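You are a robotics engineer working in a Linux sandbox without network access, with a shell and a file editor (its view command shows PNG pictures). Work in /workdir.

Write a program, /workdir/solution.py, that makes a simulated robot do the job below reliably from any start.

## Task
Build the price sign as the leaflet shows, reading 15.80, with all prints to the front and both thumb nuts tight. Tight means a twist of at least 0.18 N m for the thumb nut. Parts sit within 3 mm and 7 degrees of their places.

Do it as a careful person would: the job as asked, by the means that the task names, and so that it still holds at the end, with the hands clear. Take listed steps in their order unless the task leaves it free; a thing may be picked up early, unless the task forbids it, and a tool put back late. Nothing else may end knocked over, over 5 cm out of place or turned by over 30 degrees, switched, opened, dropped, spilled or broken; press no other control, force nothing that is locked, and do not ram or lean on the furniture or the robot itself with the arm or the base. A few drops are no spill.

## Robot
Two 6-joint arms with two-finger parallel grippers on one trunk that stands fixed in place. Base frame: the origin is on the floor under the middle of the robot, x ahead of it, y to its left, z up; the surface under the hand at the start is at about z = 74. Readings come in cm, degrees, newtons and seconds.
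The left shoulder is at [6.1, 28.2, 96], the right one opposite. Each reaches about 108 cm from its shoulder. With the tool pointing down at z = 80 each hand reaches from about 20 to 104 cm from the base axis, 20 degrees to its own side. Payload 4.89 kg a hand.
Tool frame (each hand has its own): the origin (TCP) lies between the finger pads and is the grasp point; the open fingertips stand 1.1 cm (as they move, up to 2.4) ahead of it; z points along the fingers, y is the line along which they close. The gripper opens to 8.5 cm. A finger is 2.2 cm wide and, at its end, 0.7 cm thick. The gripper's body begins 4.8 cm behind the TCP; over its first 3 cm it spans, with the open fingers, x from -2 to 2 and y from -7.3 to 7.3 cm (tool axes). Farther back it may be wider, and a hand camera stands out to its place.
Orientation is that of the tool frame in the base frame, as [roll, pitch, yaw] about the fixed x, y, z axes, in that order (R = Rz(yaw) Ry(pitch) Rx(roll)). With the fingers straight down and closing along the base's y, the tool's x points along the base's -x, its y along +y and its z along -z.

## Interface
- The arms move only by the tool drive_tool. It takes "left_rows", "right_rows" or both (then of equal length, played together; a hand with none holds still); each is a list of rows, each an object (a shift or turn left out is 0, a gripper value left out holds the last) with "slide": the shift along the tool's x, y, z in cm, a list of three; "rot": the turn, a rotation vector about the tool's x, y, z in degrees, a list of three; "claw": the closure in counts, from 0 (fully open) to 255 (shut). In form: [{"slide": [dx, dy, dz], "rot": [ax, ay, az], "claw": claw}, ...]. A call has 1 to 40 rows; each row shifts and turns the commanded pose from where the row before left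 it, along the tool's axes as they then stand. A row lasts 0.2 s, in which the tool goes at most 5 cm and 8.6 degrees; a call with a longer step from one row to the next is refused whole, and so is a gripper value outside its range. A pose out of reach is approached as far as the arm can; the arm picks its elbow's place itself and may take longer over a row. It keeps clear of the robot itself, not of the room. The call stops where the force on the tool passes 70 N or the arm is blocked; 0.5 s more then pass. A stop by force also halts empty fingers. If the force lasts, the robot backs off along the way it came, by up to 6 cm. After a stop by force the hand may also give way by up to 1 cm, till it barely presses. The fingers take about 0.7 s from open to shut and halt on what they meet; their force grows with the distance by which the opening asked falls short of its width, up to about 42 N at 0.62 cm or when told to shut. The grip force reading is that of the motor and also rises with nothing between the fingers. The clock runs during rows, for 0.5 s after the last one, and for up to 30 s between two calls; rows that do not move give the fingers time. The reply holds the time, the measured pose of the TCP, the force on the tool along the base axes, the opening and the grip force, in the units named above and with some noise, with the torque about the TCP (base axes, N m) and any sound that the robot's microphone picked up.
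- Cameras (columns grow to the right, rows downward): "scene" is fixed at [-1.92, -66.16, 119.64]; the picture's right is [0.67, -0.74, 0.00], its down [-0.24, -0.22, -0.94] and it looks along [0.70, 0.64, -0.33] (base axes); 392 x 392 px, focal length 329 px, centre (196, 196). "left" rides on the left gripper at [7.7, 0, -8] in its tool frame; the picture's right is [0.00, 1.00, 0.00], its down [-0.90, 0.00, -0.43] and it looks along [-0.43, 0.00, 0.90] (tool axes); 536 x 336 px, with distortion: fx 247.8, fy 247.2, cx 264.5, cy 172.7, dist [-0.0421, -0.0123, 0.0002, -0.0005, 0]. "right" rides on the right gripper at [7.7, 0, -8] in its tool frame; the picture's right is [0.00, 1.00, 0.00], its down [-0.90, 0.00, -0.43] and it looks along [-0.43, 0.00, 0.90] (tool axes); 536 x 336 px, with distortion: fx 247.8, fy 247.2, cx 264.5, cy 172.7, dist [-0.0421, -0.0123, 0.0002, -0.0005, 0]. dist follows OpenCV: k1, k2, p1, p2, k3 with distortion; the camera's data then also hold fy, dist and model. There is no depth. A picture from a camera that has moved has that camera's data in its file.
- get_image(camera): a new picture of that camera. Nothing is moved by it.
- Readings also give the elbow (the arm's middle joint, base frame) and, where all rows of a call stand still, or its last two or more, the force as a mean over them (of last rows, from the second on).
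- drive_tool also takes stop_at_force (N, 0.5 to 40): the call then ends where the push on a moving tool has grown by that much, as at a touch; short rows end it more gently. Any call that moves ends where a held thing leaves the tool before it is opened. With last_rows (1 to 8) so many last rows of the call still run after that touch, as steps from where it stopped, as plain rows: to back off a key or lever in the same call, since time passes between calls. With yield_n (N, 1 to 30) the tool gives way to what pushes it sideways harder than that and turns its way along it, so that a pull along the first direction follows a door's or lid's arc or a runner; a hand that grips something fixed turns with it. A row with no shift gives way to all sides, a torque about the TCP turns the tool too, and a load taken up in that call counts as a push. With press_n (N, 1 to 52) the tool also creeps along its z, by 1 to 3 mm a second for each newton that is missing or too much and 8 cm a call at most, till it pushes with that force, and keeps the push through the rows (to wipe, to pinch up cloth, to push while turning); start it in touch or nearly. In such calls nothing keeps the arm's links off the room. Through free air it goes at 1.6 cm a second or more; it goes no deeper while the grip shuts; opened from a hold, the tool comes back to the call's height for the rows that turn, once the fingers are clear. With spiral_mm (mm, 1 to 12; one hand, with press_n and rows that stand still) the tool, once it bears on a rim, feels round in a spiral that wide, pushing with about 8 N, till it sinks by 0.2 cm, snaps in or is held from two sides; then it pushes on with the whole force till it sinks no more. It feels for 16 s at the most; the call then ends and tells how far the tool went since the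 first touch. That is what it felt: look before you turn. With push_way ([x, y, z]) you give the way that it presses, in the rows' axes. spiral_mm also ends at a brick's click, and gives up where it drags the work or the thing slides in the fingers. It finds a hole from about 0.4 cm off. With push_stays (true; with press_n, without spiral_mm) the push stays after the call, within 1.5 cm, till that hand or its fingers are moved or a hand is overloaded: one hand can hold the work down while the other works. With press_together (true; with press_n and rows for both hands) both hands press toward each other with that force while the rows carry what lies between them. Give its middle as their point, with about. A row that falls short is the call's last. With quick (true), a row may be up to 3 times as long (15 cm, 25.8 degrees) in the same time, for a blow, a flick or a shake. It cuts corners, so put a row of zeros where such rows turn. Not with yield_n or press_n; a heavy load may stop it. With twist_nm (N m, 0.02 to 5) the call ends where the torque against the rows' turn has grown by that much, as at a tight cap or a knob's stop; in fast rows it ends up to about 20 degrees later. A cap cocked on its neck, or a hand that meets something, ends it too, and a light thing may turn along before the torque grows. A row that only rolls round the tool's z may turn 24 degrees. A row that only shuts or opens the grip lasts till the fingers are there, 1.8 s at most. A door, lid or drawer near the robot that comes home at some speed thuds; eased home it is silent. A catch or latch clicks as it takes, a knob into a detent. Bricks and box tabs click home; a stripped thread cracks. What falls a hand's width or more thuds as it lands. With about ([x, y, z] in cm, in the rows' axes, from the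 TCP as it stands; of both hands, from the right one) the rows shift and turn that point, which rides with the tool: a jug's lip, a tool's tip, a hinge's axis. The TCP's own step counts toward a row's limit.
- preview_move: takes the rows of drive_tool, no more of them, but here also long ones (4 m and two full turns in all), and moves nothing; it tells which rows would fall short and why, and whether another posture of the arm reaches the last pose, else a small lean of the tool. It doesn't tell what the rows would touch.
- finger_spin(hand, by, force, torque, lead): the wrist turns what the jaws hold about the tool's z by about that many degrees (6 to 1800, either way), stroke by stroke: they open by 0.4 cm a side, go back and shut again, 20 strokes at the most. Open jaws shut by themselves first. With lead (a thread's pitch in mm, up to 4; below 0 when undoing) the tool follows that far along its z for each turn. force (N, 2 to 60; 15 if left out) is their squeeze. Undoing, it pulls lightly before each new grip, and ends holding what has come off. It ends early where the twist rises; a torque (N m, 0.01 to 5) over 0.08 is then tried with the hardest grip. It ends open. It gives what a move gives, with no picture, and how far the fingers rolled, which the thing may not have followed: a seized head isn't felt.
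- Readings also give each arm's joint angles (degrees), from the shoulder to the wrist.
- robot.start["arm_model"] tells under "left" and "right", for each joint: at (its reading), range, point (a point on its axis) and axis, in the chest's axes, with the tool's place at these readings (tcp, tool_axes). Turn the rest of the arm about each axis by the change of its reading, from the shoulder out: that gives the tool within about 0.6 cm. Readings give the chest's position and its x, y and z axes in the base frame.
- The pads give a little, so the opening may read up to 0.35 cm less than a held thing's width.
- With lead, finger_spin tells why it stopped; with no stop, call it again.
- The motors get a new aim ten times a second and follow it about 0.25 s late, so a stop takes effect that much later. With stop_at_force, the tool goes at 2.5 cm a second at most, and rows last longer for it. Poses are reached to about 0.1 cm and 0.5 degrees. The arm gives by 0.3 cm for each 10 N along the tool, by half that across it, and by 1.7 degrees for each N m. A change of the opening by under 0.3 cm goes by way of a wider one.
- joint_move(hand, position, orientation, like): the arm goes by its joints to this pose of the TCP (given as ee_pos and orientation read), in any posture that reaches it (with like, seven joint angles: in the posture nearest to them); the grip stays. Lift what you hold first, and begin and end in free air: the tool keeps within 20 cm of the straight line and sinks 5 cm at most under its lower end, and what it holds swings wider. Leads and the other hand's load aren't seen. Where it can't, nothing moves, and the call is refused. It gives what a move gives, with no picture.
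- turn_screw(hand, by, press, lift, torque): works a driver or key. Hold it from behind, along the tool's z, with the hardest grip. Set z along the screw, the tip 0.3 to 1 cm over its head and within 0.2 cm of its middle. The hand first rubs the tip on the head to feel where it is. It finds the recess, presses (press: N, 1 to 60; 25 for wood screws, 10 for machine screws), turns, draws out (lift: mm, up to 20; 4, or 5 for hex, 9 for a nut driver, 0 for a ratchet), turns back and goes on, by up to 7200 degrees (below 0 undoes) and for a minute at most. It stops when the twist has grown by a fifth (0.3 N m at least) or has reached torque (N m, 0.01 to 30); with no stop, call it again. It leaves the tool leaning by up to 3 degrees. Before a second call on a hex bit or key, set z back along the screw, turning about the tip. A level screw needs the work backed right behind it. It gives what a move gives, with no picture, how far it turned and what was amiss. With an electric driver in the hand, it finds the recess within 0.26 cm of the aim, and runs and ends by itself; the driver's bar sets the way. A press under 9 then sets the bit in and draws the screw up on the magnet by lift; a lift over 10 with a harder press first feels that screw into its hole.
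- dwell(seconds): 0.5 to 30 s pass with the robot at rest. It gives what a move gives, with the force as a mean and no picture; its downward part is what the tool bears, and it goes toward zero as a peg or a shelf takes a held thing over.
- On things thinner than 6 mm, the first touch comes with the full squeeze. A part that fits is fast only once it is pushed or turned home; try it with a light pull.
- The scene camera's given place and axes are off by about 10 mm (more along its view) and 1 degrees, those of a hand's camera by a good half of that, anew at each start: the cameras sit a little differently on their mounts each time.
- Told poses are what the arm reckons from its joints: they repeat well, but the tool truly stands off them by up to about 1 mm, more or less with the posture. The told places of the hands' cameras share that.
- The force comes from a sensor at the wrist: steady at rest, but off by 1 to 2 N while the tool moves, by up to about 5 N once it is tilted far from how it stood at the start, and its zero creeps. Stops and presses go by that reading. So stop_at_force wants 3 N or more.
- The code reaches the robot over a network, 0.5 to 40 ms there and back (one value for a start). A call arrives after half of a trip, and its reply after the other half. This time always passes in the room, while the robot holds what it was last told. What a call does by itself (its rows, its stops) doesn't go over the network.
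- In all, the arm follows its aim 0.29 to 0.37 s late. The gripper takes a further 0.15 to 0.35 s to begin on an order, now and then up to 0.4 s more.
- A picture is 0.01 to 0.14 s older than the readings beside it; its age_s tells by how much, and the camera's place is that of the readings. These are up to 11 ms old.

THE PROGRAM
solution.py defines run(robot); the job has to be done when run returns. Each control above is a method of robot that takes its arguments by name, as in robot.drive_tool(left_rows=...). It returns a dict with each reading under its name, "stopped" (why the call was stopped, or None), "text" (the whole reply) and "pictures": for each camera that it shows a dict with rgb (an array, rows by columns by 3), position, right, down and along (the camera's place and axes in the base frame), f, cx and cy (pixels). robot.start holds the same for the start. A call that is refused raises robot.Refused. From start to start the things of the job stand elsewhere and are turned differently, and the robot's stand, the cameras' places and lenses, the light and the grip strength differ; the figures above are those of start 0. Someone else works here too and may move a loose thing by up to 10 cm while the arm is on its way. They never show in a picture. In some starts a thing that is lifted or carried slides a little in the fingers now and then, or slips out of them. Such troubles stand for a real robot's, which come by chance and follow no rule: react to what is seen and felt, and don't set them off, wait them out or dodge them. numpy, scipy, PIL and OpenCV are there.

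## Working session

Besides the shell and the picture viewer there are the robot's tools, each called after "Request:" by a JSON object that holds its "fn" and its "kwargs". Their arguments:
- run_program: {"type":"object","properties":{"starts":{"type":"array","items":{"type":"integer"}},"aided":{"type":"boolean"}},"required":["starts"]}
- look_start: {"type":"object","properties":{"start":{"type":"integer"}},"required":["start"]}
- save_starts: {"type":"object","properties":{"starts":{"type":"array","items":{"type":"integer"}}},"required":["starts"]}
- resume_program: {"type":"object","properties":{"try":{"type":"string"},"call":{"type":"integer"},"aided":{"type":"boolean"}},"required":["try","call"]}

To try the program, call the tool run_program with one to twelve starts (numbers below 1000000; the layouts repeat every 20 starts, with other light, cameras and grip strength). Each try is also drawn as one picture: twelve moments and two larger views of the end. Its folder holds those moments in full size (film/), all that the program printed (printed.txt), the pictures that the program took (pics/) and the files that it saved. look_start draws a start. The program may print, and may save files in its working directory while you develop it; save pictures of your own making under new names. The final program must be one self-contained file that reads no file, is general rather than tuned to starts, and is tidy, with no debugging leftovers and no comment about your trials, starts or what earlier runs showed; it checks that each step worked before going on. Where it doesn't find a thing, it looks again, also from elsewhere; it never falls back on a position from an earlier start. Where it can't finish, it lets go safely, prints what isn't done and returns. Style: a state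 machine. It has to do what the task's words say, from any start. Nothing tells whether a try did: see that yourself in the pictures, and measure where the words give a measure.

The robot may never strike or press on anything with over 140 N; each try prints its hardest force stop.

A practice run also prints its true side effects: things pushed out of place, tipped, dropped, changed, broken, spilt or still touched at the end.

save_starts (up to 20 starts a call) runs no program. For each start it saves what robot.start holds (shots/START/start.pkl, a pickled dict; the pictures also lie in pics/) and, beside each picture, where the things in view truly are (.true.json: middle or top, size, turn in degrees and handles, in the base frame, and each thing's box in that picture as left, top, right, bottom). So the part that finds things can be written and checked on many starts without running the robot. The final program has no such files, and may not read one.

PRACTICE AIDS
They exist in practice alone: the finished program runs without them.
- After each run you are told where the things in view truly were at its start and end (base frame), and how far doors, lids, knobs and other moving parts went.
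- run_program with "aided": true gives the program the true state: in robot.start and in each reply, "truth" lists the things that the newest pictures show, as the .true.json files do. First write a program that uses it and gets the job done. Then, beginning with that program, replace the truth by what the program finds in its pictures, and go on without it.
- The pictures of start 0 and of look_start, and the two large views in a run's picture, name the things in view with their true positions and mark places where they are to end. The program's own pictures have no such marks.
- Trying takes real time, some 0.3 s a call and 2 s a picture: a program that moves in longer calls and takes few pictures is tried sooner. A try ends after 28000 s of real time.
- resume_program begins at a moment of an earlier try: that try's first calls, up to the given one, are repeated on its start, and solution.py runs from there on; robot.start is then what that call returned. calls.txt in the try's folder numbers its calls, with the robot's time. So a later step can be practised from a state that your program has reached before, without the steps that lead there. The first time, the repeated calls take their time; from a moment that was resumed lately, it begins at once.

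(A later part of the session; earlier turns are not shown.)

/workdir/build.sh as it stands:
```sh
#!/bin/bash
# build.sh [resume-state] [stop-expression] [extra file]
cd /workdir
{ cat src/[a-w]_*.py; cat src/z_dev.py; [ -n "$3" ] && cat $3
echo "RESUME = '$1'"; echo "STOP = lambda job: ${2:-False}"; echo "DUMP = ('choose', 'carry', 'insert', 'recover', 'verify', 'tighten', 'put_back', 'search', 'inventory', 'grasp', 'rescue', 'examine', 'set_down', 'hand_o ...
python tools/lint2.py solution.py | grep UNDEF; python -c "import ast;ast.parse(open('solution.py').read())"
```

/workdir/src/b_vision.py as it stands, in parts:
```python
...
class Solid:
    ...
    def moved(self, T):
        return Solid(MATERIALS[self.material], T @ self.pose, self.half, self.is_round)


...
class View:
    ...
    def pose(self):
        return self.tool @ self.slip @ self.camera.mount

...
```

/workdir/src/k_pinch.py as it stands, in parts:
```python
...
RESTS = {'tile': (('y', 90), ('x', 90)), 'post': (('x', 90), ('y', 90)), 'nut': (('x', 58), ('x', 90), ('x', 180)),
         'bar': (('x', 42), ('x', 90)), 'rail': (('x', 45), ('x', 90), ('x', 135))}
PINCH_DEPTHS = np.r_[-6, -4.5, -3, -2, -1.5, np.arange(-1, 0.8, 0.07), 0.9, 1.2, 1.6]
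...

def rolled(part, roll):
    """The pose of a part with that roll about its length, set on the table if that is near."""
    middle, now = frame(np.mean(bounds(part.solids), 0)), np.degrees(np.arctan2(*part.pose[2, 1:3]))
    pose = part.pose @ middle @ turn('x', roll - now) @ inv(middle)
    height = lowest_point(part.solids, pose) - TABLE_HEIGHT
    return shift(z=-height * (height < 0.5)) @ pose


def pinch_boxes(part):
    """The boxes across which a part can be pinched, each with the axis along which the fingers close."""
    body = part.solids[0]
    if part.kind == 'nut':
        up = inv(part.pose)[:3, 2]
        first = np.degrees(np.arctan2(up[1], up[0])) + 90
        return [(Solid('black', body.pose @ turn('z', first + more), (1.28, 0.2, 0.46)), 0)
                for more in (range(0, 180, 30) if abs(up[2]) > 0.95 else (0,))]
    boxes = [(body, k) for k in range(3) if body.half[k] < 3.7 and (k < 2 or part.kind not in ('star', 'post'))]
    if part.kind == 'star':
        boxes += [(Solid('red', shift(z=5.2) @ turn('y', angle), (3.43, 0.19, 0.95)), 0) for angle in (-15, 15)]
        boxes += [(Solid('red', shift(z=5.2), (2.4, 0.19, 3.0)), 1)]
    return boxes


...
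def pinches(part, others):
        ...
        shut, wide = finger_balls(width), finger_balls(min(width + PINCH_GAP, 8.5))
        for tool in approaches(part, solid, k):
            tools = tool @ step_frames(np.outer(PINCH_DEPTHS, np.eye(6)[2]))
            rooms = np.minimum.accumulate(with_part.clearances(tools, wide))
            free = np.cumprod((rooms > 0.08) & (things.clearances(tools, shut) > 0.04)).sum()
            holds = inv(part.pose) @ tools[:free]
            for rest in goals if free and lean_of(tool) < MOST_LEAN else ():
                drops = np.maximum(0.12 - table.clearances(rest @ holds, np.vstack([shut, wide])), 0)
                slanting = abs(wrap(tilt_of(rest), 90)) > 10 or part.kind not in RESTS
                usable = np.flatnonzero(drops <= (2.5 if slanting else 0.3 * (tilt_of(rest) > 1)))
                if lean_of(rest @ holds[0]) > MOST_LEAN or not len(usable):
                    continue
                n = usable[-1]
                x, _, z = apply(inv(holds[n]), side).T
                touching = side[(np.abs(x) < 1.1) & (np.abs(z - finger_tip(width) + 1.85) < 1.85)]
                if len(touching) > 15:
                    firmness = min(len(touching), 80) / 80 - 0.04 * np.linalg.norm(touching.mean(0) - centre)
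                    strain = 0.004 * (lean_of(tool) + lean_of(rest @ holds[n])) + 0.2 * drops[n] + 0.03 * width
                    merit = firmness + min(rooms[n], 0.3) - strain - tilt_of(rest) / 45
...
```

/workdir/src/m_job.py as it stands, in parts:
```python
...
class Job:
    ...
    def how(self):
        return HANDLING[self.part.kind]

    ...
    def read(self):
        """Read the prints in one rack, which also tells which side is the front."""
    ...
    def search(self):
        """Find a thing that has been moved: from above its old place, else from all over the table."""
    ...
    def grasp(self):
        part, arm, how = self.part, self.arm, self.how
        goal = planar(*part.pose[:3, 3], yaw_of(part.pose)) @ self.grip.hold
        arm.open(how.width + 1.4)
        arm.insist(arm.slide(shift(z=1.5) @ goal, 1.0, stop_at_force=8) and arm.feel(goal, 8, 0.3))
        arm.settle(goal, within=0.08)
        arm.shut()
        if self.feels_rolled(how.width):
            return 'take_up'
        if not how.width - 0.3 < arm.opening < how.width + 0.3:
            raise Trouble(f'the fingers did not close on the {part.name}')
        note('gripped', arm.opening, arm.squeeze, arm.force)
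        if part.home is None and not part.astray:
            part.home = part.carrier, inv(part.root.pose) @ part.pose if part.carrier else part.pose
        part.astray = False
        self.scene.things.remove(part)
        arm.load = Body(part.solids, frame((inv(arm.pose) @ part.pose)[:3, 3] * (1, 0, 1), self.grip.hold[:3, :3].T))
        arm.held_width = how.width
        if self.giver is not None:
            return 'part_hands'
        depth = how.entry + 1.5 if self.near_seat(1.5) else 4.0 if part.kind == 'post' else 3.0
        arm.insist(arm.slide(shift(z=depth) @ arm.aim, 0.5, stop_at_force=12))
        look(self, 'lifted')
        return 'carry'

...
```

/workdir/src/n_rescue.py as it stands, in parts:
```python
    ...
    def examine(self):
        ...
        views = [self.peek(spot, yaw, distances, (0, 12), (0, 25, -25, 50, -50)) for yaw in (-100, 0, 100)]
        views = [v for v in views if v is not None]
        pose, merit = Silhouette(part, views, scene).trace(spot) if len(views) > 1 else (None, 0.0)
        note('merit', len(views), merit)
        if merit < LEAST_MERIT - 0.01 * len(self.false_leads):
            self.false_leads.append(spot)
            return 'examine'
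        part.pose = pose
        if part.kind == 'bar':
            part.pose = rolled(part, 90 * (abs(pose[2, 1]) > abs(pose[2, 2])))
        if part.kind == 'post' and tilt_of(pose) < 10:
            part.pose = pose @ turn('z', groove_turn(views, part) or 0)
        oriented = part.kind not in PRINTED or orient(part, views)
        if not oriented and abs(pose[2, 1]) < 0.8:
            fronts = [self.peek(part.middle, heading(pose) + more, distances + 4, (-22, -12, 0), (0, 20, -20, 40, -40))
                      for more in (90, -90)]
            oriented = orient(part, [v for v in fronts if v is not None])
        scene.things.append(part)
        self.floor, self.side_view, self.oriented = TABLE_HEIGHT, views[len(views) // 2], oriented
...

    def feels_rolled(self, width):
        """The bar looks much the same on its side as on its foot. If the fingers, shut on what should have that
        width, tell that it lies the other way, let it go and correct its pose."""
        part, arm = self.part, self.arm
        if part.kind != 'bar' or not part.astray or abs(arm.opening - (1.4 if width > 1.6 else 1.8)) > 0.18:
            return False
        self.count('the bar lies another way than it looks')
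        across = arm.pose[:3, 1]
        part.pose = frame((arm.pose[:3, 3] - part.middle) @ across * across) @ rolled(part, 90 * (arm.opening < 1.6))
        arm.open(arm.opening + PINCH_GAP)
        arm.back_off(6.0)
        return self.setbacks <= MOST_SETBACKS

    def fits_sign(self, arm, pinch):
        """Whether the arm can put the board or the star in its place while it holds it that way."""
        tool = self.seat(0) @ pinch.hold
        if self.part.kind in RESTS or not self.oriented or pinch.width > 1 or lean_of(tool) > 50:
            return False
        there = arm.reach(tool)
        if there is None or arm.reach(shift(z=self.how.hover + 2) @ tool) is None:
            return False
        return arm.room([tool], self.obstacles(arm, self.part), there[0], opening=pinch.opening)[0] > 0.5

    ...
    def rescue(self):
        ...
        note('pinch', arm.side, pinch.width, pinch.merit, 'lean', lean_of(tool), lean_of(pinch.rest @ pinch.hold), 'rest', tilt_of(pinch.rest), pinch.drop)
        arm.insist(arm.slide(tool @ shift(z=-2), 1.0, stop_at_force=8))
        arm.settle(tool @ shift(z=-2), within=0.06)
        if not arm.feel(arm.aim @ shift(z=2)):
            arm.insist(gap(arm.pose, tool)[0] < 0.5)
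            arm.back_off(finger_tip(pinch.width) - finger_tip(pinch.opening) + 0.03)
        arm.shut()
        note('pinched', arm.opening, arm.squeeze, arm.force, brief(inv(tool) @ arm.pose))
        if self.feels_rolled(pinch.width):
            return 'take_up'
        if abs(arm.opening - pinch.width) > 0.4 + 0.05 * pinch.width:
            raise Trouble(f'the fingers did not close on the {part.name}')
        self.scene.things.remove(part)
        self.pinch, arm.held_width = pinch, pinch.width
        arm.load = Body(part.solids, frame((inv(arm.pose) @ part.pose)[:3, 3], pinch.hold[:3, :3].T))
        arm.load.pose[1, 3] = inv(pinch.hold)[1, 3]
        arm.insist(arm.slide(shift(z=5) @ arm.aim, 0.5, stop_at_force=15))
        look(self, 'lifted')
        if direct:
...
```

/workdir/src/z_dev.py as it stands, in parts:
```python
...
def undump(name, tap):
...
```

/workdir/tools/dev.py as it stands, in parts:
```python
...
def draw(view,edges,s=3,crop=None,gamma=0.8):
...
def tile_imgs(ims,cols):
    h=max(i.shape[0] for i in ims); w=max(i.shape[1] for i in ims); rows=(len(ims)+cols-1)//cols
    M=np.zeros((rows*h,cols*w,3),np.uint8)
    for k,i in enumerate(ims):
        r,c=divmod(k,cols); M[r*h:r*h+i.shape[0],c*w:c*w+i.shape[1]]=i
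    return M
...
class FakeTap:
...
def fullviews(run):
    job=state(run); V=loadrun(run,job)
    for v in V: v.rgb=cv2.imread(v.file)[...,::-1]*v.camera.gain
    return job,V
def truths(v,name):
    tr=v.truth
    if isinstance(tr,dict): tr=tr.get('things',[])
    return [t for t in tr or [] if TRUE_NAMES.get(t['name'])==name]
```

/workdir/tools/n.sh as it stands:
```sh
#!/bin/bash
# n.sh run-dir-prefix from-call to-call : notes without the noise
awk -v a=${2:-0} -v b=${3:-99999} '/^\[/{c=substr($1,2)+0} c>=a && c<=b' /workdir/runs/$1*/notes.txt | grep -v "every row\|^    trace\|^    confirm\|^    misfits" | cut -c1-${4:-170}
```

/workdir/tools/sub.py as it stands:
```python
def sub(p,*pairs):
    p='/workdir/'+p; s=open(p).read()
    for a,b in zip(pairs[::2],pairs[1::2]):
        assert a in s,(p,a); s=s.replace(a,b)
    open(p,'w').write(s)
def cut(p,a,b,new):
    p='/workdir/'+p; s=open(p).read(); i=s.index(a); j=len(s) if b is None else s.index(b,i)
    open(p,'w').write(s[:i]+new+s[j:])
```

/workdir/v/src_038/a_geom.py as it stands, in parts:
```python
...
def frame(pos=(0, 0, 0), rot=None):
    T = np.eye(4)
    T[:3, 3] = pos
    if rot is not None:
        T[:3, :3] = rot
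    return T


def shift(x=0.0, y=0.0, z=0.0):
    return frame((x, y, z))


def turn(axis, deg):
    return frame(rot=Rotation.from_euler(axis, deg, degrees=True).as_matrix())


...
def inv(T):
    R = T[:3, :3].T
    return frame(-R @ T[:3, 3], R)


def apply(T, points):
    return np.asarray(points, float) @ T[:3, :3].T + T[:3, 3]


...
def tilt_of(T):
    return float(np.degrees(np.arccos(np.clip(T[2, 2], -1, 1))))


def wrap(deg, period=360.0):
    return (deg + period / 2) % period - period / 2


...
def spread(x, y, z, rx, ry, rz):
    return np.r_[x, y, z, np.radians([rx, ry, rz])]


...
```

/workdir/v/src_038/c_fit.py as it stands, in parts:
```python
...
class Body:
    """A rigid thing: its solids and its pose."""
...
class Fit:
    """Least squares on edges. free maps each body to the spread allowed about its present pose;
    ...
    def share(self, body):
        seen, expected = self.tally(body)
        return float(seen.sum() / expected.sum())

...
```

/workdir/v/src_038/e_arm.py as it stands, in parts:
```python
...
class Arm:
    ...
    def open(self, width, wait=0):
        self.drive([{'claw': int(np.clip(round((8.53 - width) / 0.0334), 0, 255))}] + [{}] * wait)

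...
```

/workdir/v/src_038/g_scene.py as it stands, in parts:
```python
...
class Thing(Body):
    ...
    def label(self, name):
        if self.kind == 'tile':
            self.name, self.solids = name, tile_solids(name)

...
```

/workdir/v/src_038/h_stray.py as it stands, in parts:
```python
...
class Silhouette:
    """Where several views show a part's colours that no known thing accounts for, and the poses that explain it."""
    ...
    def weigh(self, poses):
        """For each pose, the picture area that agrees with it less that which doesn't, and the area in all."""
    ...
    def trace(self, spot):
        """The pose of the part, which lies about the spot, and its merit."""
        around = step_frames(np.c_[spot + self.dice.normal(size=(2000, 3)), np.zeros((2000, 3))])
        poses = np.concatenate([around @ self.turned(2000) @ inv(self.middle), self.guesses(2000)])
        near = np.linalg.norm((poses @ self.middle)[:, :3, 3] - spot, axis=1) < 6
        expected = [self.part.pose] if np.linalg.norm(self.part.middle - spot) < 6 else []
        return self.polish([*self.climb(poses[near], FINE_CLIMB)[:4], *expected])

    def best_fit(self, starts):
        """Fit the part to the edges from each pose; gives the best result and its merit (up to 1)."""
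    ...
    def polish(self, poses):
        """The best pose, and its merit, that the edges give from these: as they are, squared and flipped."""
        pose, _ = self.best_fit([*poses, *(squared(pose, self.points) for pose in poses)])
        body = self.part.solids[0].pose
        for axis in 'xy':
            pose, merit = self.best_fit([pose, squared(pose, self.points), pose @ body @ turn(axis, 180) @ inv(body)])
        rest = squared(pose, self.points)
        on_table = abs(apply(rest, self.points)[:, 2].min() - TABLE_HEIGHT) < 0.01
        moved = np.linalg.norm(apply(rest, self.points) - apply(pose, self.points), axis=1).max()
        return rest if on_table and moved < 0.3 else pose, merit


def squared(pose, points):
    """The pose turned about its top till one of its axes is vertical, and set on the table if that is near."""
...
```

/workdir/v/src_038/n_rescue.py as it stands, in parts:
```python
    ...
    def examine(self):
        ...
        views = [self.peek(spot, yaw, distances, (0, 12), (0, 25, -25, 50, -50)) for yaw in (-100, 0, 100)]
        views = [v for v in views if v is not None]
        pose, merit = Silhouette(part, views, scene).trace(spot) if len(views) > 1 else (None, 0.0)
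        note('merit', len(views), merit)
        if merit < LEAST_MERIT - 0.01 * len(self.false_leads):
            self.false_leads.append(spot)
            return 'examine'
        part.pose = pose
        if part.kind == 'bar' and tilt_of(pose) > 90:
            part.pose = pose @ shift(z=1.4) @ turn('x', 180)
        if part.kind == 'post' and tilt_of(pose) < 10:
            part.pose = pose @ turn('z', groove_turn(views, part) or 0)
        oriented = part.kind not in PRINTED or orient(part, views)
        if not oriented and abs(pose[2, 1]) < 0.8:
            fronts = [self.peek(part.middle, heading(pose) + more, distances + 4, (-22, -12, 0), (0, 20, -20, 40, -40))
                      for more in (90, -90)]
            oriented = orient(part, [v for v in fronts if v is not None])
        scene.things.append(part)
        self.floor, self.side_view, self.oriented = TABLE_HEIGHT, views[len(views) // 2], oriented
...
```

```bash
cd /workdir && grep -E "inspect|SETBACK|tipping|verify |pinch" runs/044_start221/notes.txt | cut -c1-150; ./build.sh 038_start214/state_examine_525.pkl "job.step==9"; tools/n.sh 038_start214 515 560
```

```text
[358] 569s verify post
    verify 0.66 [-0.03  0.01  0.    0.05  0.11  0.22] [] err 0.07 0.01 0.00 yaw 0.1 tilt 0
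[362] 573s inspect 
    inspect 1 0.83 [-0.35 -0.03  0.54 -0.11 20.28 -0.  ] err 0.85 -0.04 0.30 yaw 0.1 tilt 20
    inspect 5 0.3 [ 0.07 -0.02 -0.08  1.14  1.4  -0.08] err 0.75 -0.10 0.30 yaw 0.1 tilt 15
    inspect . 0.45 [-0.31 -0.01  0.13 -0.16 12.17  0.02] err 0.45 -0.09 0.10 yaw 0.1 tilt 8
    inspect 8 0.72 [-0.1  -0.    0.03 -0.    1.92 -0.05] err 0.06 -0.09 0.10 yaw 0.1 tilt 2
    inspect 0 0.68 [-0.05  0.   -0.08 -0.54  0.5   0.18] err 0.06 -0.15 0.00 yaw 0.1 tilt 0
    inspect unit 0.88 [-0.02  0.01 -0.03 -0.11  0.08  0.26] err -0.04 -0.09 0.00 yaw 0.1 tilt 0
    inspect post 0.68 [ 0.01  0.02  0.07  0.17 -0.05 -0.15] err 0.07 0.01 0.00 yaw 0.1 tilt 0
    pinch left 0.79 1.07 lean 0.02 19.42 rest 0.0 0.0
    pinched 0.8 42.9 [-0.4 -0.6  1.1] [0.03 0.02 0.02 0.12 0.1  0.11]
[440] 708s verify 1
    verify 0.84 [-0.04  0.02 -0.01  0.05  0.27  0.54] [] err 0.11 -0.07 0.00 yaw 0.0 tilt 0
[444] 712s inspect 
    inspect 5 0.56 [ 0.    0.02  0.65  2.25 14.51  0.36] err 0.82 -0.10 0.30 yaw 0.0 tilt 15
    inspect 8 0.7 [-0.13 -0.02  0.09  0.33  2.    0.08] err 0.12 -0.09 0.00 yaw 0.0 tilt 2
    inspect 0 0.69 [-0.02  0.   -0.08 -0.52  0.23  0.26] err 0.13 -0.15 0.00 yaw 0.0 tilt 0
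    inspect unit 0.91 [ 0.    0.   -0.03 -0.15 -0.18  0.29] err 0.03 -0.09 0.00 yaw 0.0 tilt 0
    inspect post 0.68 [ 0.03  0.01  0.08  0.12 -0.13 -0.19] err 0.14 0.01 0.00 yaw 0.0 tilt 0
    inspect 1 0.81 [-0.08 -0.04  0.02  0.08  0.69  0.3 ] err 0.11 -0.07 0.00 yaw 0.0 tilt 0
    pinch right 0.79 1.09 lean 15.13 0.11 rest 0.0 0.0
    pinched 0.88 42.7 [3.1 0.4 1.2] [ 0.02 -0.17  0.04  0.21 -0.01  0.12]
[516] 830s verify 5
    verify 0.74 [-0.05 -0.15 -0.02 -1.28 -0.1  -0.37] [] err 0.01 0.00 0.00 yaw -0.0 tilt 0
[520] 834s inspect 
    inspect 8 0.83 [ 0.04  0.    0.04  0.34 -1.02 -0.16] err 0.02 -0.08 0.00 yaw -0.0 tilt 0
    inspect 0 0.68 [-0.02 -0.01 -0.03 -0.38  0.43  0.35] err 0.12 -0.13 0.00 yaw -0.0 tilt 0
    inspect unit 0.91 [-0.02  0.02  0.01  0.26  0.1   0.41] err 0.02 -0.08 0.00 yaw -0.0 tilt 0
    inspect post 0.7 [ 0.01  0.01  0.07  0.05 -0.06 -0.04] err 0.13 0.05 0.00 yaw -0.0 tilt 0
    inspect 1 0.88 [-0.11 -0.01  0.03  0.21  0.89  0.32] err 0.11 -0.04 0.00 yaw -0.0 tilt 0
    inspect 5 0.59 [ 0.04  0.05 -0.06  0.06 -0.94 -0.2 ] err 0.01 0.00 0.00 yaw -0.0 tilt 0
[576] 911s verify .
    verify 0.63 [-0.01  0.01  0.01  0.07 -0.07  0.16] [] err -0.00 -0.06 0.00 yaw -0.0 tilt 0
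[580] 915s inspect 
    inspect 8 0.63 [ 0.11 -0.01  0.06  0.4  -0.56  0.03] err -0.00 -0.05 0.00 yaw -0.0 tilt 0
    inspect 0 0.69 [-0.02 -0.   -0.03 -0.36  0.3   0.12] err 0.10 -0.10 0.00 yaw -0.0 tilt 0
    inspect unit 0.91 [-0.04  0.01 -0.01  0.02  0.27  0.37] err 0.00 -0.05 0.00 yaw -0.0 tilt 0
    inspect post 0.73 [ 0.02  0.01  0.08  0.01 -0.09 -0.1 ] err 0.11 0.08 0.00 yaw -0.0 tilt 0
    inspect 1 0.87 [-0.09 -0.01  0.02  0.1   0.68  0.32] err 0.09 -0.01 0.00 yaw -0.0 tilt 0
    inspect 5 0.61 [-0.06 -0.01  0.03  0.31 -0.24 -0.1 ] err -0.01 0.03 0.00 yaw -0.0 tilt 0
    inspect . 0.54 [ 0.13  0.   -0.01  0.   -1.22 -0.04] err -0.00 -0.06 0.00 yaw -0.0 tilt 0
[610] 967s verify post
    verify 0.64 [ 0.01 -0.03  0.01 -0.17 -0.06 -0.7 ] [] err -0.00 0.02 0.00 yaw -0.9 tilt 0
    tipping 0.39
    tipping -0.12
    tipping -0.41
[739] 1133s verify bar
    verify 0.95 [-0.1   0.01 -0.01  0.67  0.02  0.17] [-0.07  0.06] err 0.05 0.02 0.00 yaw 0.0 tilt 0
[515] 844s carry bar
    HEARD 517 ['heard: thud']
    DROP bar
[517] 847s recover bar
    leads [57.4  -3.58 74.04  0.62] [56.88 -9.84 74.53  0.6 ] [ 89.81 -20.15  93.25   0.  ] [ 49.07 -51.68  79.07  -0.08] [36.41 15.27 80.92 -0.2 ] [97.83 27.3  93.88 -0.
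[525] 856s examine bar
    merit 3 0.72
    TRACED 535 bar at [57.4 -3.5 74.9] tilt 2 True err [-0.21  0.03 -0.04] tilt 90
[535] 870s approach bar
    above ('right', 0, 0, 180) 0.41 0.34 0.5 err -0.21 0.20 -0.09 yaw -0.3 tilt 90
[539] 875s grasp bar
    SETBACK grasp the fingers did not close on the bar
[544] 883s withdraw bar
[546] 888s choose bar
[546] 888s recover bar
    leads [57.15 -3.57 75.22  0.66] [ 94.89 -22.24  87.25   0.  ] [88.68 33.04 81.4  -0.  ] [ 85.2  -21.53  93.78  -0.2 ] [88.85 34.31 92.29 -0.2 ]
[554] 901s examine bar
    merit 3 0.69
    TRACED 564 bar at [57.6 -3.5 74.9] tilt 2 True err [-0.28 -0.01 -0.01] tilt 90
```

Request:
{"fn": "resume_program", "kwargs": {"try": "038_start214", "call": 525, "aided": true}}

```text
start 214: the program ran to its end; ended at 1569 s after 410 calls; force stops 0; side effects: none; picture: runs/045_start214/film.png
truly, at the start (base frame, cm): sign base middle [66.6, -0.2, 76.2], turned -90.0 degrees; number one tile middle [58.2, 28.8, 78.3], turned -85.0 degrees; number five tile middle [67.8, 25.7, 78.3], turned -87.0 degrees; decimal point tile middle [58.8, 22.2, 78.3], turned -85.0 degrees; number eight tile middle [66.7, 45.5, 78.3], turned -87.0 degrees; number zero tile middle [57.6, 35.4, 78.3], turned -85.0 degrees; unit tile middle [67.1, 38.9, 78.3], turned -87.0 degrees; grooved post middle [56.5, -37.2, 84.0], turned -103.0 degrees; grooved post middle [54.9, -44.0, 84.0], turned 77.0 degrees; middle bar middle [52.4, -6.0, 74.7], turned -121.0 degrees; name board middle [78.9, -31.7, 78.4], turned -82.0 degrees; top rail middle [78.4, -2.3, 75.3], turned -91.0 degrees; offer star middle [77.5, 29.2, 79.2], turned -102.0 degrees; thumb nut middle [37.7, -17.6, 74.8], turned 50.0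 degrees; thumb nut middle [69.2, -25.0, 74.8], turned 116.0 degrees; number six tile middle [57.1, 42.0, 78.3], turned -85.0 degrees
truly, at the end (base frame, cm): sign base middle [66.6, -0.2, 76.2], turned -90.0 degrees; number one tile middle [66.5, 9.7, 79.1], turned -90.0 degrees; number five tile middle [66.5, 5.6, 79.1], turned -90.0 degrees; decimal point tile middle [66.5, 2.4, 79.1], turned -91.0 degrees; number eight tile middle [66.6, -0.8, 79.1], turned -89.0 degrees; number zero tile middle [66.6, -4.9, 79.1], turned -89.0 degrees; unit tile middle [66.6, -9.3, 79.1], turned -89.0 degrees; grooved post middle [66.6, 13.1, 84.8], turned -90.0 degrees; grooved post middle [66.7, -13.5, 84.8], turned 91.0 degrees; middle bar middle [43.3, 5.7, 74.9], turned 121.0 degrees; name board middle [78.9, -31.7, 78.4], turned -82.0 degrees; top rail middle [78.4, -2.3, 75.3], turned -91.0 degrees; offer star middle [77.5, 29.2, 79.2], turned -102.0 degrees; thumb nut middle [37.7, -17.6, 74.8], turned 50.0 degrees; thumb nut middle [69.2, -25.0, 74.8], turned 116.0 degrees; number six tile middle [57.1, 42.0, 78.3], turned -85.0 degrees
TRACED 535 bar at [57.4 -3.4 74.7] tilt 0 True err [-0.2  -0.08  0.17] tilt 90
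rescue: the bar lies another way than it looks
TRACED 576 bar at [40.2 24.1 74.7] tilt 0 True err [-0.28 -0.    0.23] tilt 90
grasp: the bar lies another way than it looks
TRACED 620 bar at [40.3 24.1 74.7] tilt 0 True err [-0.21 -0.11  0.17] tilt 90
approach: the bar is not where it was
TRACED 644 bar at [40.3 24.1 74.7] tilt 0 True err [-0.2  -0.13  0.17] tilt 90
approach: the bar is not where it was
TRACED 668 bar at [40.3 24.  74.6] tilt 0 True err [-0.21 -0.02  0.25] tilt 90
approach: the bar is not where it was
TRACED 692 bar at [40.4 24.  74.7] tilt 0 True err [-0.32 -0.    0.23] tilt 90
grasp: the bar lies another way than it looks
TRACED 738 bar at [40.2 15.  74.8] tilt 1 True err [-0.21  0.05  0.06] tilt 90
grasp: the bar lies another way than it looks
TRACED 781 bar at [40.  14.8 74.7] tilt 0 True err [-0.23  0.02  0.22] tilt 90
approach: the bar is not where it was
TRACED 805 bar at [40.  14.8 74.7] tilt 0 True err [-0.24  0.05  0.21] tilt 90
approach: the bar is not where it was
TRACED 829 bar at [40.  14.7 74.7] tilt 0 True err [-0.23  0.09  0.24] tilt 90
approach: the bar is not where it was
TRACED 853 bar at [40.  14.9 74.7] tilt 0 True err [-0.23 -0.1   0.24] tilt 90
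grasp: the bar lies another way than it looks
TRACED 896 bar at [43.2  5.9 74.7] tilt 0 True err [-0.12 -0.26  0.22] tilt 90
approach: the bar is not where it was
TRACED 920 bar at [43.4  5.8 75.3] tilt 0 True err [-0.29 -0.17 -0.41] tilt 90
grasp: the bar lies another way than it looks
grasp: the fingers did not close on the bar
Not done; still to be fitted: bar, board, rail, nut, nut, star
step 8 calls 935 pictures 75 real 441 own 50 clock 1569.0
```

```bash
cd /workdir && tools/n.sh 045_start214 535 640 | head -50; sed -n 1,1p runs/045_start214/calls.txt; grep -E "tipping|stopped" runs/044_start221/notes.txt | tail -8
```

```text
[535] 868s take_up bar
[535] 868s rescue bar
    pinch right 1.78 1.24 lean 0.0 0.0 rest 0.0 0.0
    pinched 1.39 22.6 [-0.8  0.3 -0.2] [-0.04  0.02 -0.04  0.    0.   -0.12]
    SETBACK rescue the bar lies another way than it looks
[545] 891s take_up bar
[545] 891s rescue bar
    pinch right 1.28 -0.17 lean 0.0 48.0 rest 42.0 0.86
    pinched 1.39 23.0 [-0.4 -1.1  0.2] [ 0.07 -0.01 -0.   -0.1   0.   -0.12]
[553] 912s set_down bar
    set None [ 1.6  0.6 -0.1] [-0.07  0.59  0.7   0.    0.01 -0.14]
[564] 940s examine bar
    merit 3 0.71
    TRACED 576 bar at [40.2 24.1 74.7] tilt 0 True err [-0.28 -0.    0.23] tilt 90
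[576] 958s take_up bar
[576] 958s approach bar
    above ('left', 0, 0, 0) 1.28 0.37 0.5 err 0.03 -0.22 0.19 yaw -0.2 tilt 90
[580] 967s grasp bar
    SETBACK grasp the bar lies another way than it looks
[588] 981s take_up bar
[588] 981s rescue bar
    pinch left 1.28 -0.17 lean 0.0 48.0 rest 42.0 0.86
    pinched 1.39 22.7 [-0.7  0.9  0.1] [ 0.   -0.01  0.01  0.    0.1  -0.06]
[597] 1000s set_down bar
    set None [-0.4  1.3 -2.2] [ 0.08  0.55  0.67 -0.2  -0.01  0.28]
[610] 1025s examine bar
    merit 3 0.79
    TRACED 620 bar at [40.3 24.1 74.7] tilt 0 True err [-0.21 -0.11  0.17] tilt 90
[620] 1037s take_up bar
[620] 1037s approach bar
    above 0.37 0.33
    SETBACK approach the bar is not where it was
[624] 1047s withdraw bar
[626] 1052s choose bar
[626] 1052s recover bar
    leads [40.23 23.89 75.09  0.64] [40.19 36.05 74.55  0.3 ] [16.25  6.98 77.97  0.17]
[634] 1064s examine bar
    merit 3 0.68
    TRACED 644 bar at [40.3 24.1 74.7] tilt 0 True err [-0.2  -0.13  0.17] tilt 90
1 0.1 s get_image
    stopped stopped in row 13 (r [ 0.7 -1.   1.8] [-0.02  0.08 -0.01] [ 0.05 -0.04 -0.   -0.2   0.   -0.24]
    stopped None [ 1.  -0.6  3. ] [ 0.37 -0.04 -0.04] [-0.04 -0.06  8.6   0.1   0.7   0.13]
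    tipping 0.39
    stopped None [ 0.9 -0.7  0.8] [-0.14  0.   -0.01] [ 0.02 -0.09  8.83 -0.   -0.1   0.13]
    tipping -0.12
    stopped None [0.9 0.1 3.8] [-0.42  0.06 -0.05] [ 0.1  -0.04  8.67  0.1  -0.7   0.13]
    tipping -0.41
    stopped None [ 0.5 -0.6 -0.4] [ 0.01  0.03 -0.03] [-0.04 -0.    0.27  0.    0.1   0.13]
```

```bash
cd /workdir && python - <<'E'
import glob,re
for f in sorted(glob.glob('runs/*/notes.txt')):
    L=open(f).read().split('\n')
    for i,l in enumerate(L):
        m=re.search(r'pinch (\w+) ([\d.]+) .* lean ([\d.]+) ([\d.]+) rest ([\d.]+) ([\d.]+)',l)
        if m and abs((float(m[5])+45)%90-45)>10:
            prev=[x for x in L[:i] if 'TRACED' in x][-1:]
            nxt=[x for x in L[i:] if 'TRACED' in x][:1]
            st=[x for x in L[i:i+12] if x.startswith('    set ') or 'SETBACK' in x][:1]
            g=lambda x: re.sub(r' at \[.*?\]| err \[.*?\]|TRACED \d+','',x[0]).strip() if x else ''
            print(f.split('/')[1],g(prev),'| w',m[2],'lean',m[3],m[4],'rest',m[5],'drop',m[6],'|',(st or [''])[0].strip()[:14],'|',g(nxt))
E
```

```text
027_start130 board tilt 106 True tilt 107 | w 7.18 lean 15.77 15.77 rest 105.77 drop 0.2 | SETBACK offer  | board tilt 90 True tilt 90
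027_start130 board tilt 80 False tilt 81 | w 7.18 lean 10.03 10.03 rest 79.97 drop 0.07 | SETBACK offer  | board tilt 90 False tilt 90
027_start130 star tilt 105 True tilt 105 | w 6.86 lean 5.59 5.59 rest 104.76 drop 0.0 |  | star tilt 2 True tilt 1
027_start131 star tilt 60 True tilt 60 | w 0.38 lean 15.0 15.0 rest 60.13 drop 0.0 |  | 
027_start132 board tilt 17 True tilt 19 | w 0.41 lean 2.3 2.3 rest 17.22 drop 0.0 |  | rail tilt 174 True tilt 5
027_start132 rail tilt 174 True tilt 5 | w 2.39 lean 3.29 45.21 rest 135.0 drop 1.16 | set None [-3.8 | rail tilt 0 True tilt 0
027_start134 board tilt 110 False tilt 72 | w 7.18 lean 19.7 19.7 rest 109.7 drop 0.06 | SETBACK rescue | board tilt 73 False tilt 74
027_start134 board tilt 73 False tilt 74 | w 7.18 lean 17.41 17.41 rest 72.59 drop 0.05 | SETBACK rescue | board tilt 103 False tilt 77
027_start134 board tilt 103 False tilt 77 | w 7.18 lean 13.42 13.42 rest 103.42 drop 0.0 | SETBACK offer  | board tilt 90 False tilt 90
028_start144 nut tilt 90 True tilt 90 | w 2.56 lean 15.0 46.69 rest 58.0 drop 0.0 | set stopped in | nut tilt 0 True tilt 0
032_start158 rail tilt 173 True tilt 179 | w 2.39 lean 16.44 46.75 rest 135.0 drop 0.98 | set None [-1.  | rail tilt 90 True tilt 90
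032_start158 rail tilt 90 True tilt 90 | w 1.14 lean 0.0 45.0 rest 45.0 drop 0.0 | SETBACK rescue | rail tilt 90 True tilt 90
032_start158 rail tilt 90 True tilt 90 | w 1.14 lean 0.0 45.0 rest 45.0 drop 0.0 | set stopped in | rail tilt 0 True tilt 0
038_start215 rail tilt 90 True tilt 90 | w 1.14 lean 0.0 45.0 rest 45.0 drop 0.0 | set stopped in | rail tilt 0 True tilt 0
045_start214 bar tilt 0 True tilt 90 | w 1.28 lean 0.0 48.0 rest 42.0 drop 0.86 | set None [ 1.6 | bar tilt 0 True tilt 90
045_start214 bar tilt 0 True tilt 90 | w 1.28 lean 0.0 48.0 rest 42.0 drop 0.86 | set None [-0.4 | bar tilt 0 True tilt 90
045_start214 bar tilt 0 True tilt 90 | w 1.28 lean 0.0 48.0 rest 42.0 drop 0.86 | set None [-0.8 | bar tilt 1 True tilt 90
045_start214 bar tilt 1 True tilt 90 | w 1.28 lean 0.0 48.0 rest 42.0 drop 0.86 | set None [-0.4 | bar tilt 0 True tilt 90
045_start214 bar tilt 0 True tilt 90 | w 1.28 lean 0.0 48.0 rest 42.0 drop 0.86 | set None [ 0.6 | bar tilt 0 True tilt 90
```

```bash
cd /workdir && cat > /tmp/e.py <<'E'
exec(open('/workdir/tools/sub.py').read())
sub('src/k_pinch.py',
"""                slanting = abs(wrap(tilt_of(rest), 90)) > 10 or part.kind not in RESTS
                usable = np.flatnonzero(drops <= (2.5 if slanting else 0.3 * (tilt_of(rest) > 1)))
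""","""                may_fall = part.kind not in RESTS or 100 < tilt_of(rest) < 170
                usable = np.flatnonzero(drops <= (2.5 if may_fall else 0.3 * (tilt_of(rest) > 80)))
""","(('x', 42), ('x', 90))","(('x', 46), ('x', 90))")
E
python /tmp/e.py; cat > tools/t63.py <<'E'
import sys,re
exec(open('/workdir/tools/dev.py').read())
for run in sys.argv[1:]:
    try: job,V=fullviews(run)
    except Exception as e: print(run,e); continue
    N=open(f'/workdir/runs/{run}/notes.txt').read()
    k=0
    for m in re.finditer(r'TRACED (\d+) bar .* tilt (\d+)\n',N):
        call=int(m[1]); W=[v for v in V if v.label.startswith('examine bar') and call-11<v.call<=call][-3:]
        fs=[f for f in glob.glob(f'/workdir/runs/{run}/state_examine_*.pkl') if int(f.split('_')[-1][:-4])<call]
        if not fs or len(W)<2: continue
        k+=1
        if k>4: break
        j=undump(max(fs,key=lambda f:int(f.split('_')[-1][:-4])),FakeTap()); part=j.part
        t=[truths(v,'bar') for v in W if truths(v,'bar')][0][0]
        S=Silhouette(part,W,j.scene); pose,merit=S.trace(np.array(t['centre'])); part.pose=pose
        out=[]
        for roll in (0,90):
            best=[]
            for dy in (-0.25,0,0.25):
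                P=rolled(part,roll); side=np.cross((0,0,1),P[:3,0]); P=frame(side*dy)@P
                F=frame(apply(P,(0,0,.7)),np.column_stack([P[:3,0],side,np.cross(P[:3,0],side)]))
                body=Body([s.moved(inv(F)@P) for s in part.solids],F)
                fit=Fit(W,{body:spread(0.6,0.6,0.08,0.3,0.3,3)},j.scene.things,reaches=(3,2))
                Q=body.pose@inv(F)@P; sc,tot=S.weigh(Q[None])
                best.append((round(fit.share(body),2),round(float(sc[0]/tot[0]),2),int(sc[0]),round(float((t['centre']-apply(Q,(0,0,.7)))@side),2)))
            out.append(max(best))
        print(run,call,'true',m[2],'free',round(tilt_of(pose)),round(merit,2),'upright',out[0],'side',out[1],flush=True)
        if k==1: cv2.imwrite(f'/tmp/b_{run}.png',tile_imgs([draw(v,[],1) for v in W],3))
E
grep -l "TRACED [0-9]* bar" runs/*/notes.txt | cut -d/ -f2 | tr '\n' ' '; python tools/t63.py $(grep -l "TRACED [0-9]* bar" runs/0[34]*/notes.txt runs/02[789]*/notes.txt | cut -d/ -f2) 2>&1 | grep -v "^    "
```

```text
025_start120 025_start121 025_start125 038_start214 038_start215 038_start219 045_start214 038_start214 535 true 90 free 2 0.72 upright (0.64, 0.86, 8647, 0.23) side (0.95, 0.96, 8155, 0.02)
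038_start214 564 true 90 free 2 0.69 upright (0.6, 0.87, 8094, -0.29) side (0.92, 0.96, 7457, -0.08)
038_start214 592 true 90 free 178 0.7 upright (0.61, 0.85, 8246, -0.32) side (0.98, 0.96, 7781, -0.1)
038_start214 620 true 90 free 2 0.68 upright (0.59, 0.86, 7743, -0.27) side (0.92, 0.96, 7242, -0.09)
038_start215 394 true 0 free 0 0.97 upright (0.99, 0.91, 8785, -0.1) side (0.73, 0.87, 7079, 0.13)
038_start219 540 true 0 free 180 0.97 upright (0.97, 0.96, 9313, -0.01) side (0.66, 0.91, 7579, 0.14)
045_start214 535 true 90 free 3 0.71 upright (0.63, 0.85, 8492, -0.22) side (0.98, 0.96, 8095, 0.0)
045_start214 576 true 90 free 178 0.78 upright (0.7, 0.89, 8755, -0.18) side (0.99, 0.98, 8093, 0.03)
045_start214 620 true 90 free 2 0.79 upright (0.7, 0.95, 9189, -0.22) side (0.97, 0.98, 7981, -0.01)
045_start214 644 true 90 free 42 0.71 upright (0.62, 0.95, 9028, -0.23) side (0.98, 0.97, 7838, -0.01)
```

```bash
cd /workdir && cat > /tmp/e.py <<'E'
exec(open('/workdir/tools/sub.py').read())
cut('src/k_pinch.py','def rolled(part, roll):','def pinch_boxes(part):','')
cut('src/n_rescue.py','    def feels_rolled(self','    def fits_sign(self','')
sub('src/n_rescue.py',"""        if self.feels_rolled(pinch.width):
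            return 'take_up'
""","","""        if part.kind == 'bar':
            part.pose = rolled(part, 90 * (abs(pose[2, 1]) > abs(pose[2, 2])))
""","""        if part.kind == 'bar' and tilt_of(pose) > 90:
            part.pose = pose @ shift(z=1.4) @ turn('x', 180)
""")
sub('src/m_job.py',"""        if self.feels_rolled(how.width):
            return 'take_up'
""","")
sub('src/h_stray.py',
'''        """The best pose, and its merit, that the edges give from these: as they are, squared and flipped."""
        pose, _ = self.best_fit([*poses, *(squared(pose, self.points) for pose in poses)])
        body = self.part.solids[0].pose
''','''        """The best pose, and its merit, that the edges give from these: as they are, squared and flipped.
        The bar looks much the same on its side as on its foot, so both are tried."""
        pose, _ = self.best_fit([*poses, *(squared(pose, self.points) for pose in poses)])
        body = self.part.solids[0].pose
        if self.part.kind == 'bar':
            roll = np.degrees(np.arctan2(*pose[2, 1:3]))
            rolled = [pose @ body @ turn('x', angle - roll) @ inv(body) for angle in (0, 90)]
            pose, _ = self.best_fit([pose, *rolled, *(squared(T, self.points) for T in rolled)])
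''')
sub('tools/t63.py',"""        out=[]
""","""        print(run,call,'true',m[2],'free',round(tilt_of(pose)),round(merit,2),t['centre']-part.middle,flush=True); continue
""")
E
python /tmp/e.py; python tools/t63.py 038_start214 038_start215 038_start219 045_start214 025_start120 025_start121 025_start125 2>&1 | grep -v "^    "; ./build.sh 038_start214/state_examine_525.pkl "job.step==9"
```

```text
038_start214 535 true 90 free 90 0.98 [-0.016 -0.037  0.01 ]
038_start214 564 true 90 free 90 0.97 [-0.061 -0.038  0.01 ]
038_start214 592 true 90 free 90 0.97 [-0.101 -0.04   0.01 ]
038_start214 620 true 90 free 90 0.97 [-0.035 -0.006  0.01 ]
038_start215 394 true 0 free 0 0.97 [-0.089 -0.051  0.055]
038_start219 540 true 0 free 180 0.97 [-0.015 -0.039  0.065]
045_start214 535 true 90 free 90 0.98 [ 0.001 -0.041  0.01 ]
045_start214 576 true 90 free 90 0.99 [0.055 0.004 0.01 ]
045_start214 620 true 90 free 90 0.98 [-0.001  0.026  0.01 ]
045_start214 644 true 90 free 90 0.98 [-0.007  0.032  0.01 ]
Traceback (most recent call last):
  File "/workdir/tools/t63.py", line 16, in <module>
  File "/tmp/all.py", line 1404, in __init__
  File "/tmp/all.py", line 1415, in picture
AttributeError: 'Scene' object has no attribute 'front_edge'
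```

Request:
{"fn": "resume_program", "kwargs": {"try": "038_start214", "call": 525, "aided": true}}

```text
start 214: the program ran to its end; ended at 1020 s after 109 calls; force stops 0; side effects: none; picture: runs/046_start214/film.png
truly, at the start (base frame, cm): sign base middle [66.6, -0.2, 76.2], turned -90.0 degrees; number one tile middle [58.2, 28.8, 78.3], turned -85.0 degrees; number five tile middle [67.8, 25.7, 78.3], turned -87.0 degrees; decimal point tile middle [58.8, 22.2, 78.3], turned -85.0 degrees; number eight tile middle [66.7, 45.5, 78.3], turned -87.0 degrees; number zero tile middle [57.6, 35.4, 78.3], turned -85.0 degrees; unit tile middle [67.1, 38.9, 78.3], turned -87.0 degrees; grooved post middle [56.5, -37.2, 84.0], turned -103.0 degrees; grooved post middle [54.9, -44.0, 84.0], turned 77.0 degrees; middle bar middle [52.4, -6.0, 74.7], turned -121.0 degrees; name board middle [78.9, -31.7, 78.4], turned -82.0 degrees; top rail middle [78.4, -2.3, 75.3], turned -91.0 degrees; offer star middle [77.5, 29.2, 79.2], turned -102.0 degrees; thumb nut middle [37.7, -17.6, 74.8], turned 50.0 degrees; thumb nut middle [69.2, -25.0, 74.8], turned 116.0 degrees; number six tile middle [57.1, 42.0, 78.3], turned -85.0 degrees
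truly, at the end (base frame, cm): sign base middle [66.6, -0.2, 76.2], turned -90.0 degrees; number one tile middle [66.5, 9.7, 79.1], turned -90.0 degrees; number five tile middle [66.5, 5.6, 79.1], turned -90.0 degrees; decimal point tile middle [66.5, 2.4, 79.1], turned -91.0 degrees; number eight tile middle [66.6, -0.8, 79.1], turned -89.0 degrees; number zero tile middle [66.6, -4.9, 79.1], turned -89.0 degrees; unit tile middle [66.6, -9.3, 79.1], turned -89.0 degrees; grooved post middle [66.6, 13.1, 84.8], turned -90.0 degrees; grooved post middle [66.7, -13.5, 84.8], turned 90.0 degrees; middle bar middle [66.6, -0.2, 83.5], turned -90.0 degrees; name board middle [78.9, -31.7, 78.4], turned -82.0 degrees; top rail middle [78.4, -2.3, 75.3], turned -91.0 degrees; offer star middle [77.5, 29.2, 79.2], turned -102.0 degrees; thumb nut middle [37.7, -17.6, 74.8], turned 50.0 degrees; thumb nut middle [69.2, -25.0, 74.8], turned 116.0 degrees; leaflet middle [94.8, 3.8, 87.3], turned -93.0 degrees
TRACED 535 bar at [57.2 -3.4 74.9] tilt 90 True err [-0.03 -0.06  0.01] tilt 90
TRACED 565 bar at [49.4 -2.9 74.6] tilt 0 True err [-0.07 -0.05  0.06] tilt 180
EVENT 576 grasp bar lifted: bar held err -0.05 0.06 0.00 yaw -0.7 tilt 180 [76.9, 78.3] open 1.8
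EVENT 634 verify bar verify: bar  err -0.05 0.09 0.00 yaw -0.7 tilt 180 [82.8, 84.2] open 3.2
Not done; still to be fitted: board, rail, nut, nut, star
step 9 calls 634 pictures 14 real 108 own 6 clock 1019.8
```

```bash
cd /workdir
cat > dazzle.py <<'E'


_Arm = Arm


class Arm(_Arm):
    def __init__(self, robot, side):
        _Arm.__init__(self, robot, side)
        pics = robot.start['pictures']
        if max(np.median(pics[h]['rgb']) for h in ('left', 'right')) < 235:
            self.camera.dazzled = side == ('left', 'right')[int(abs(robot.start['right_ee_pos'][0] * 100)) % 2]
        if self.camera.dazzled: print('DAZZLED', side)
E
./build.sh "" False dazzle.py
```

```text
(no output)
```

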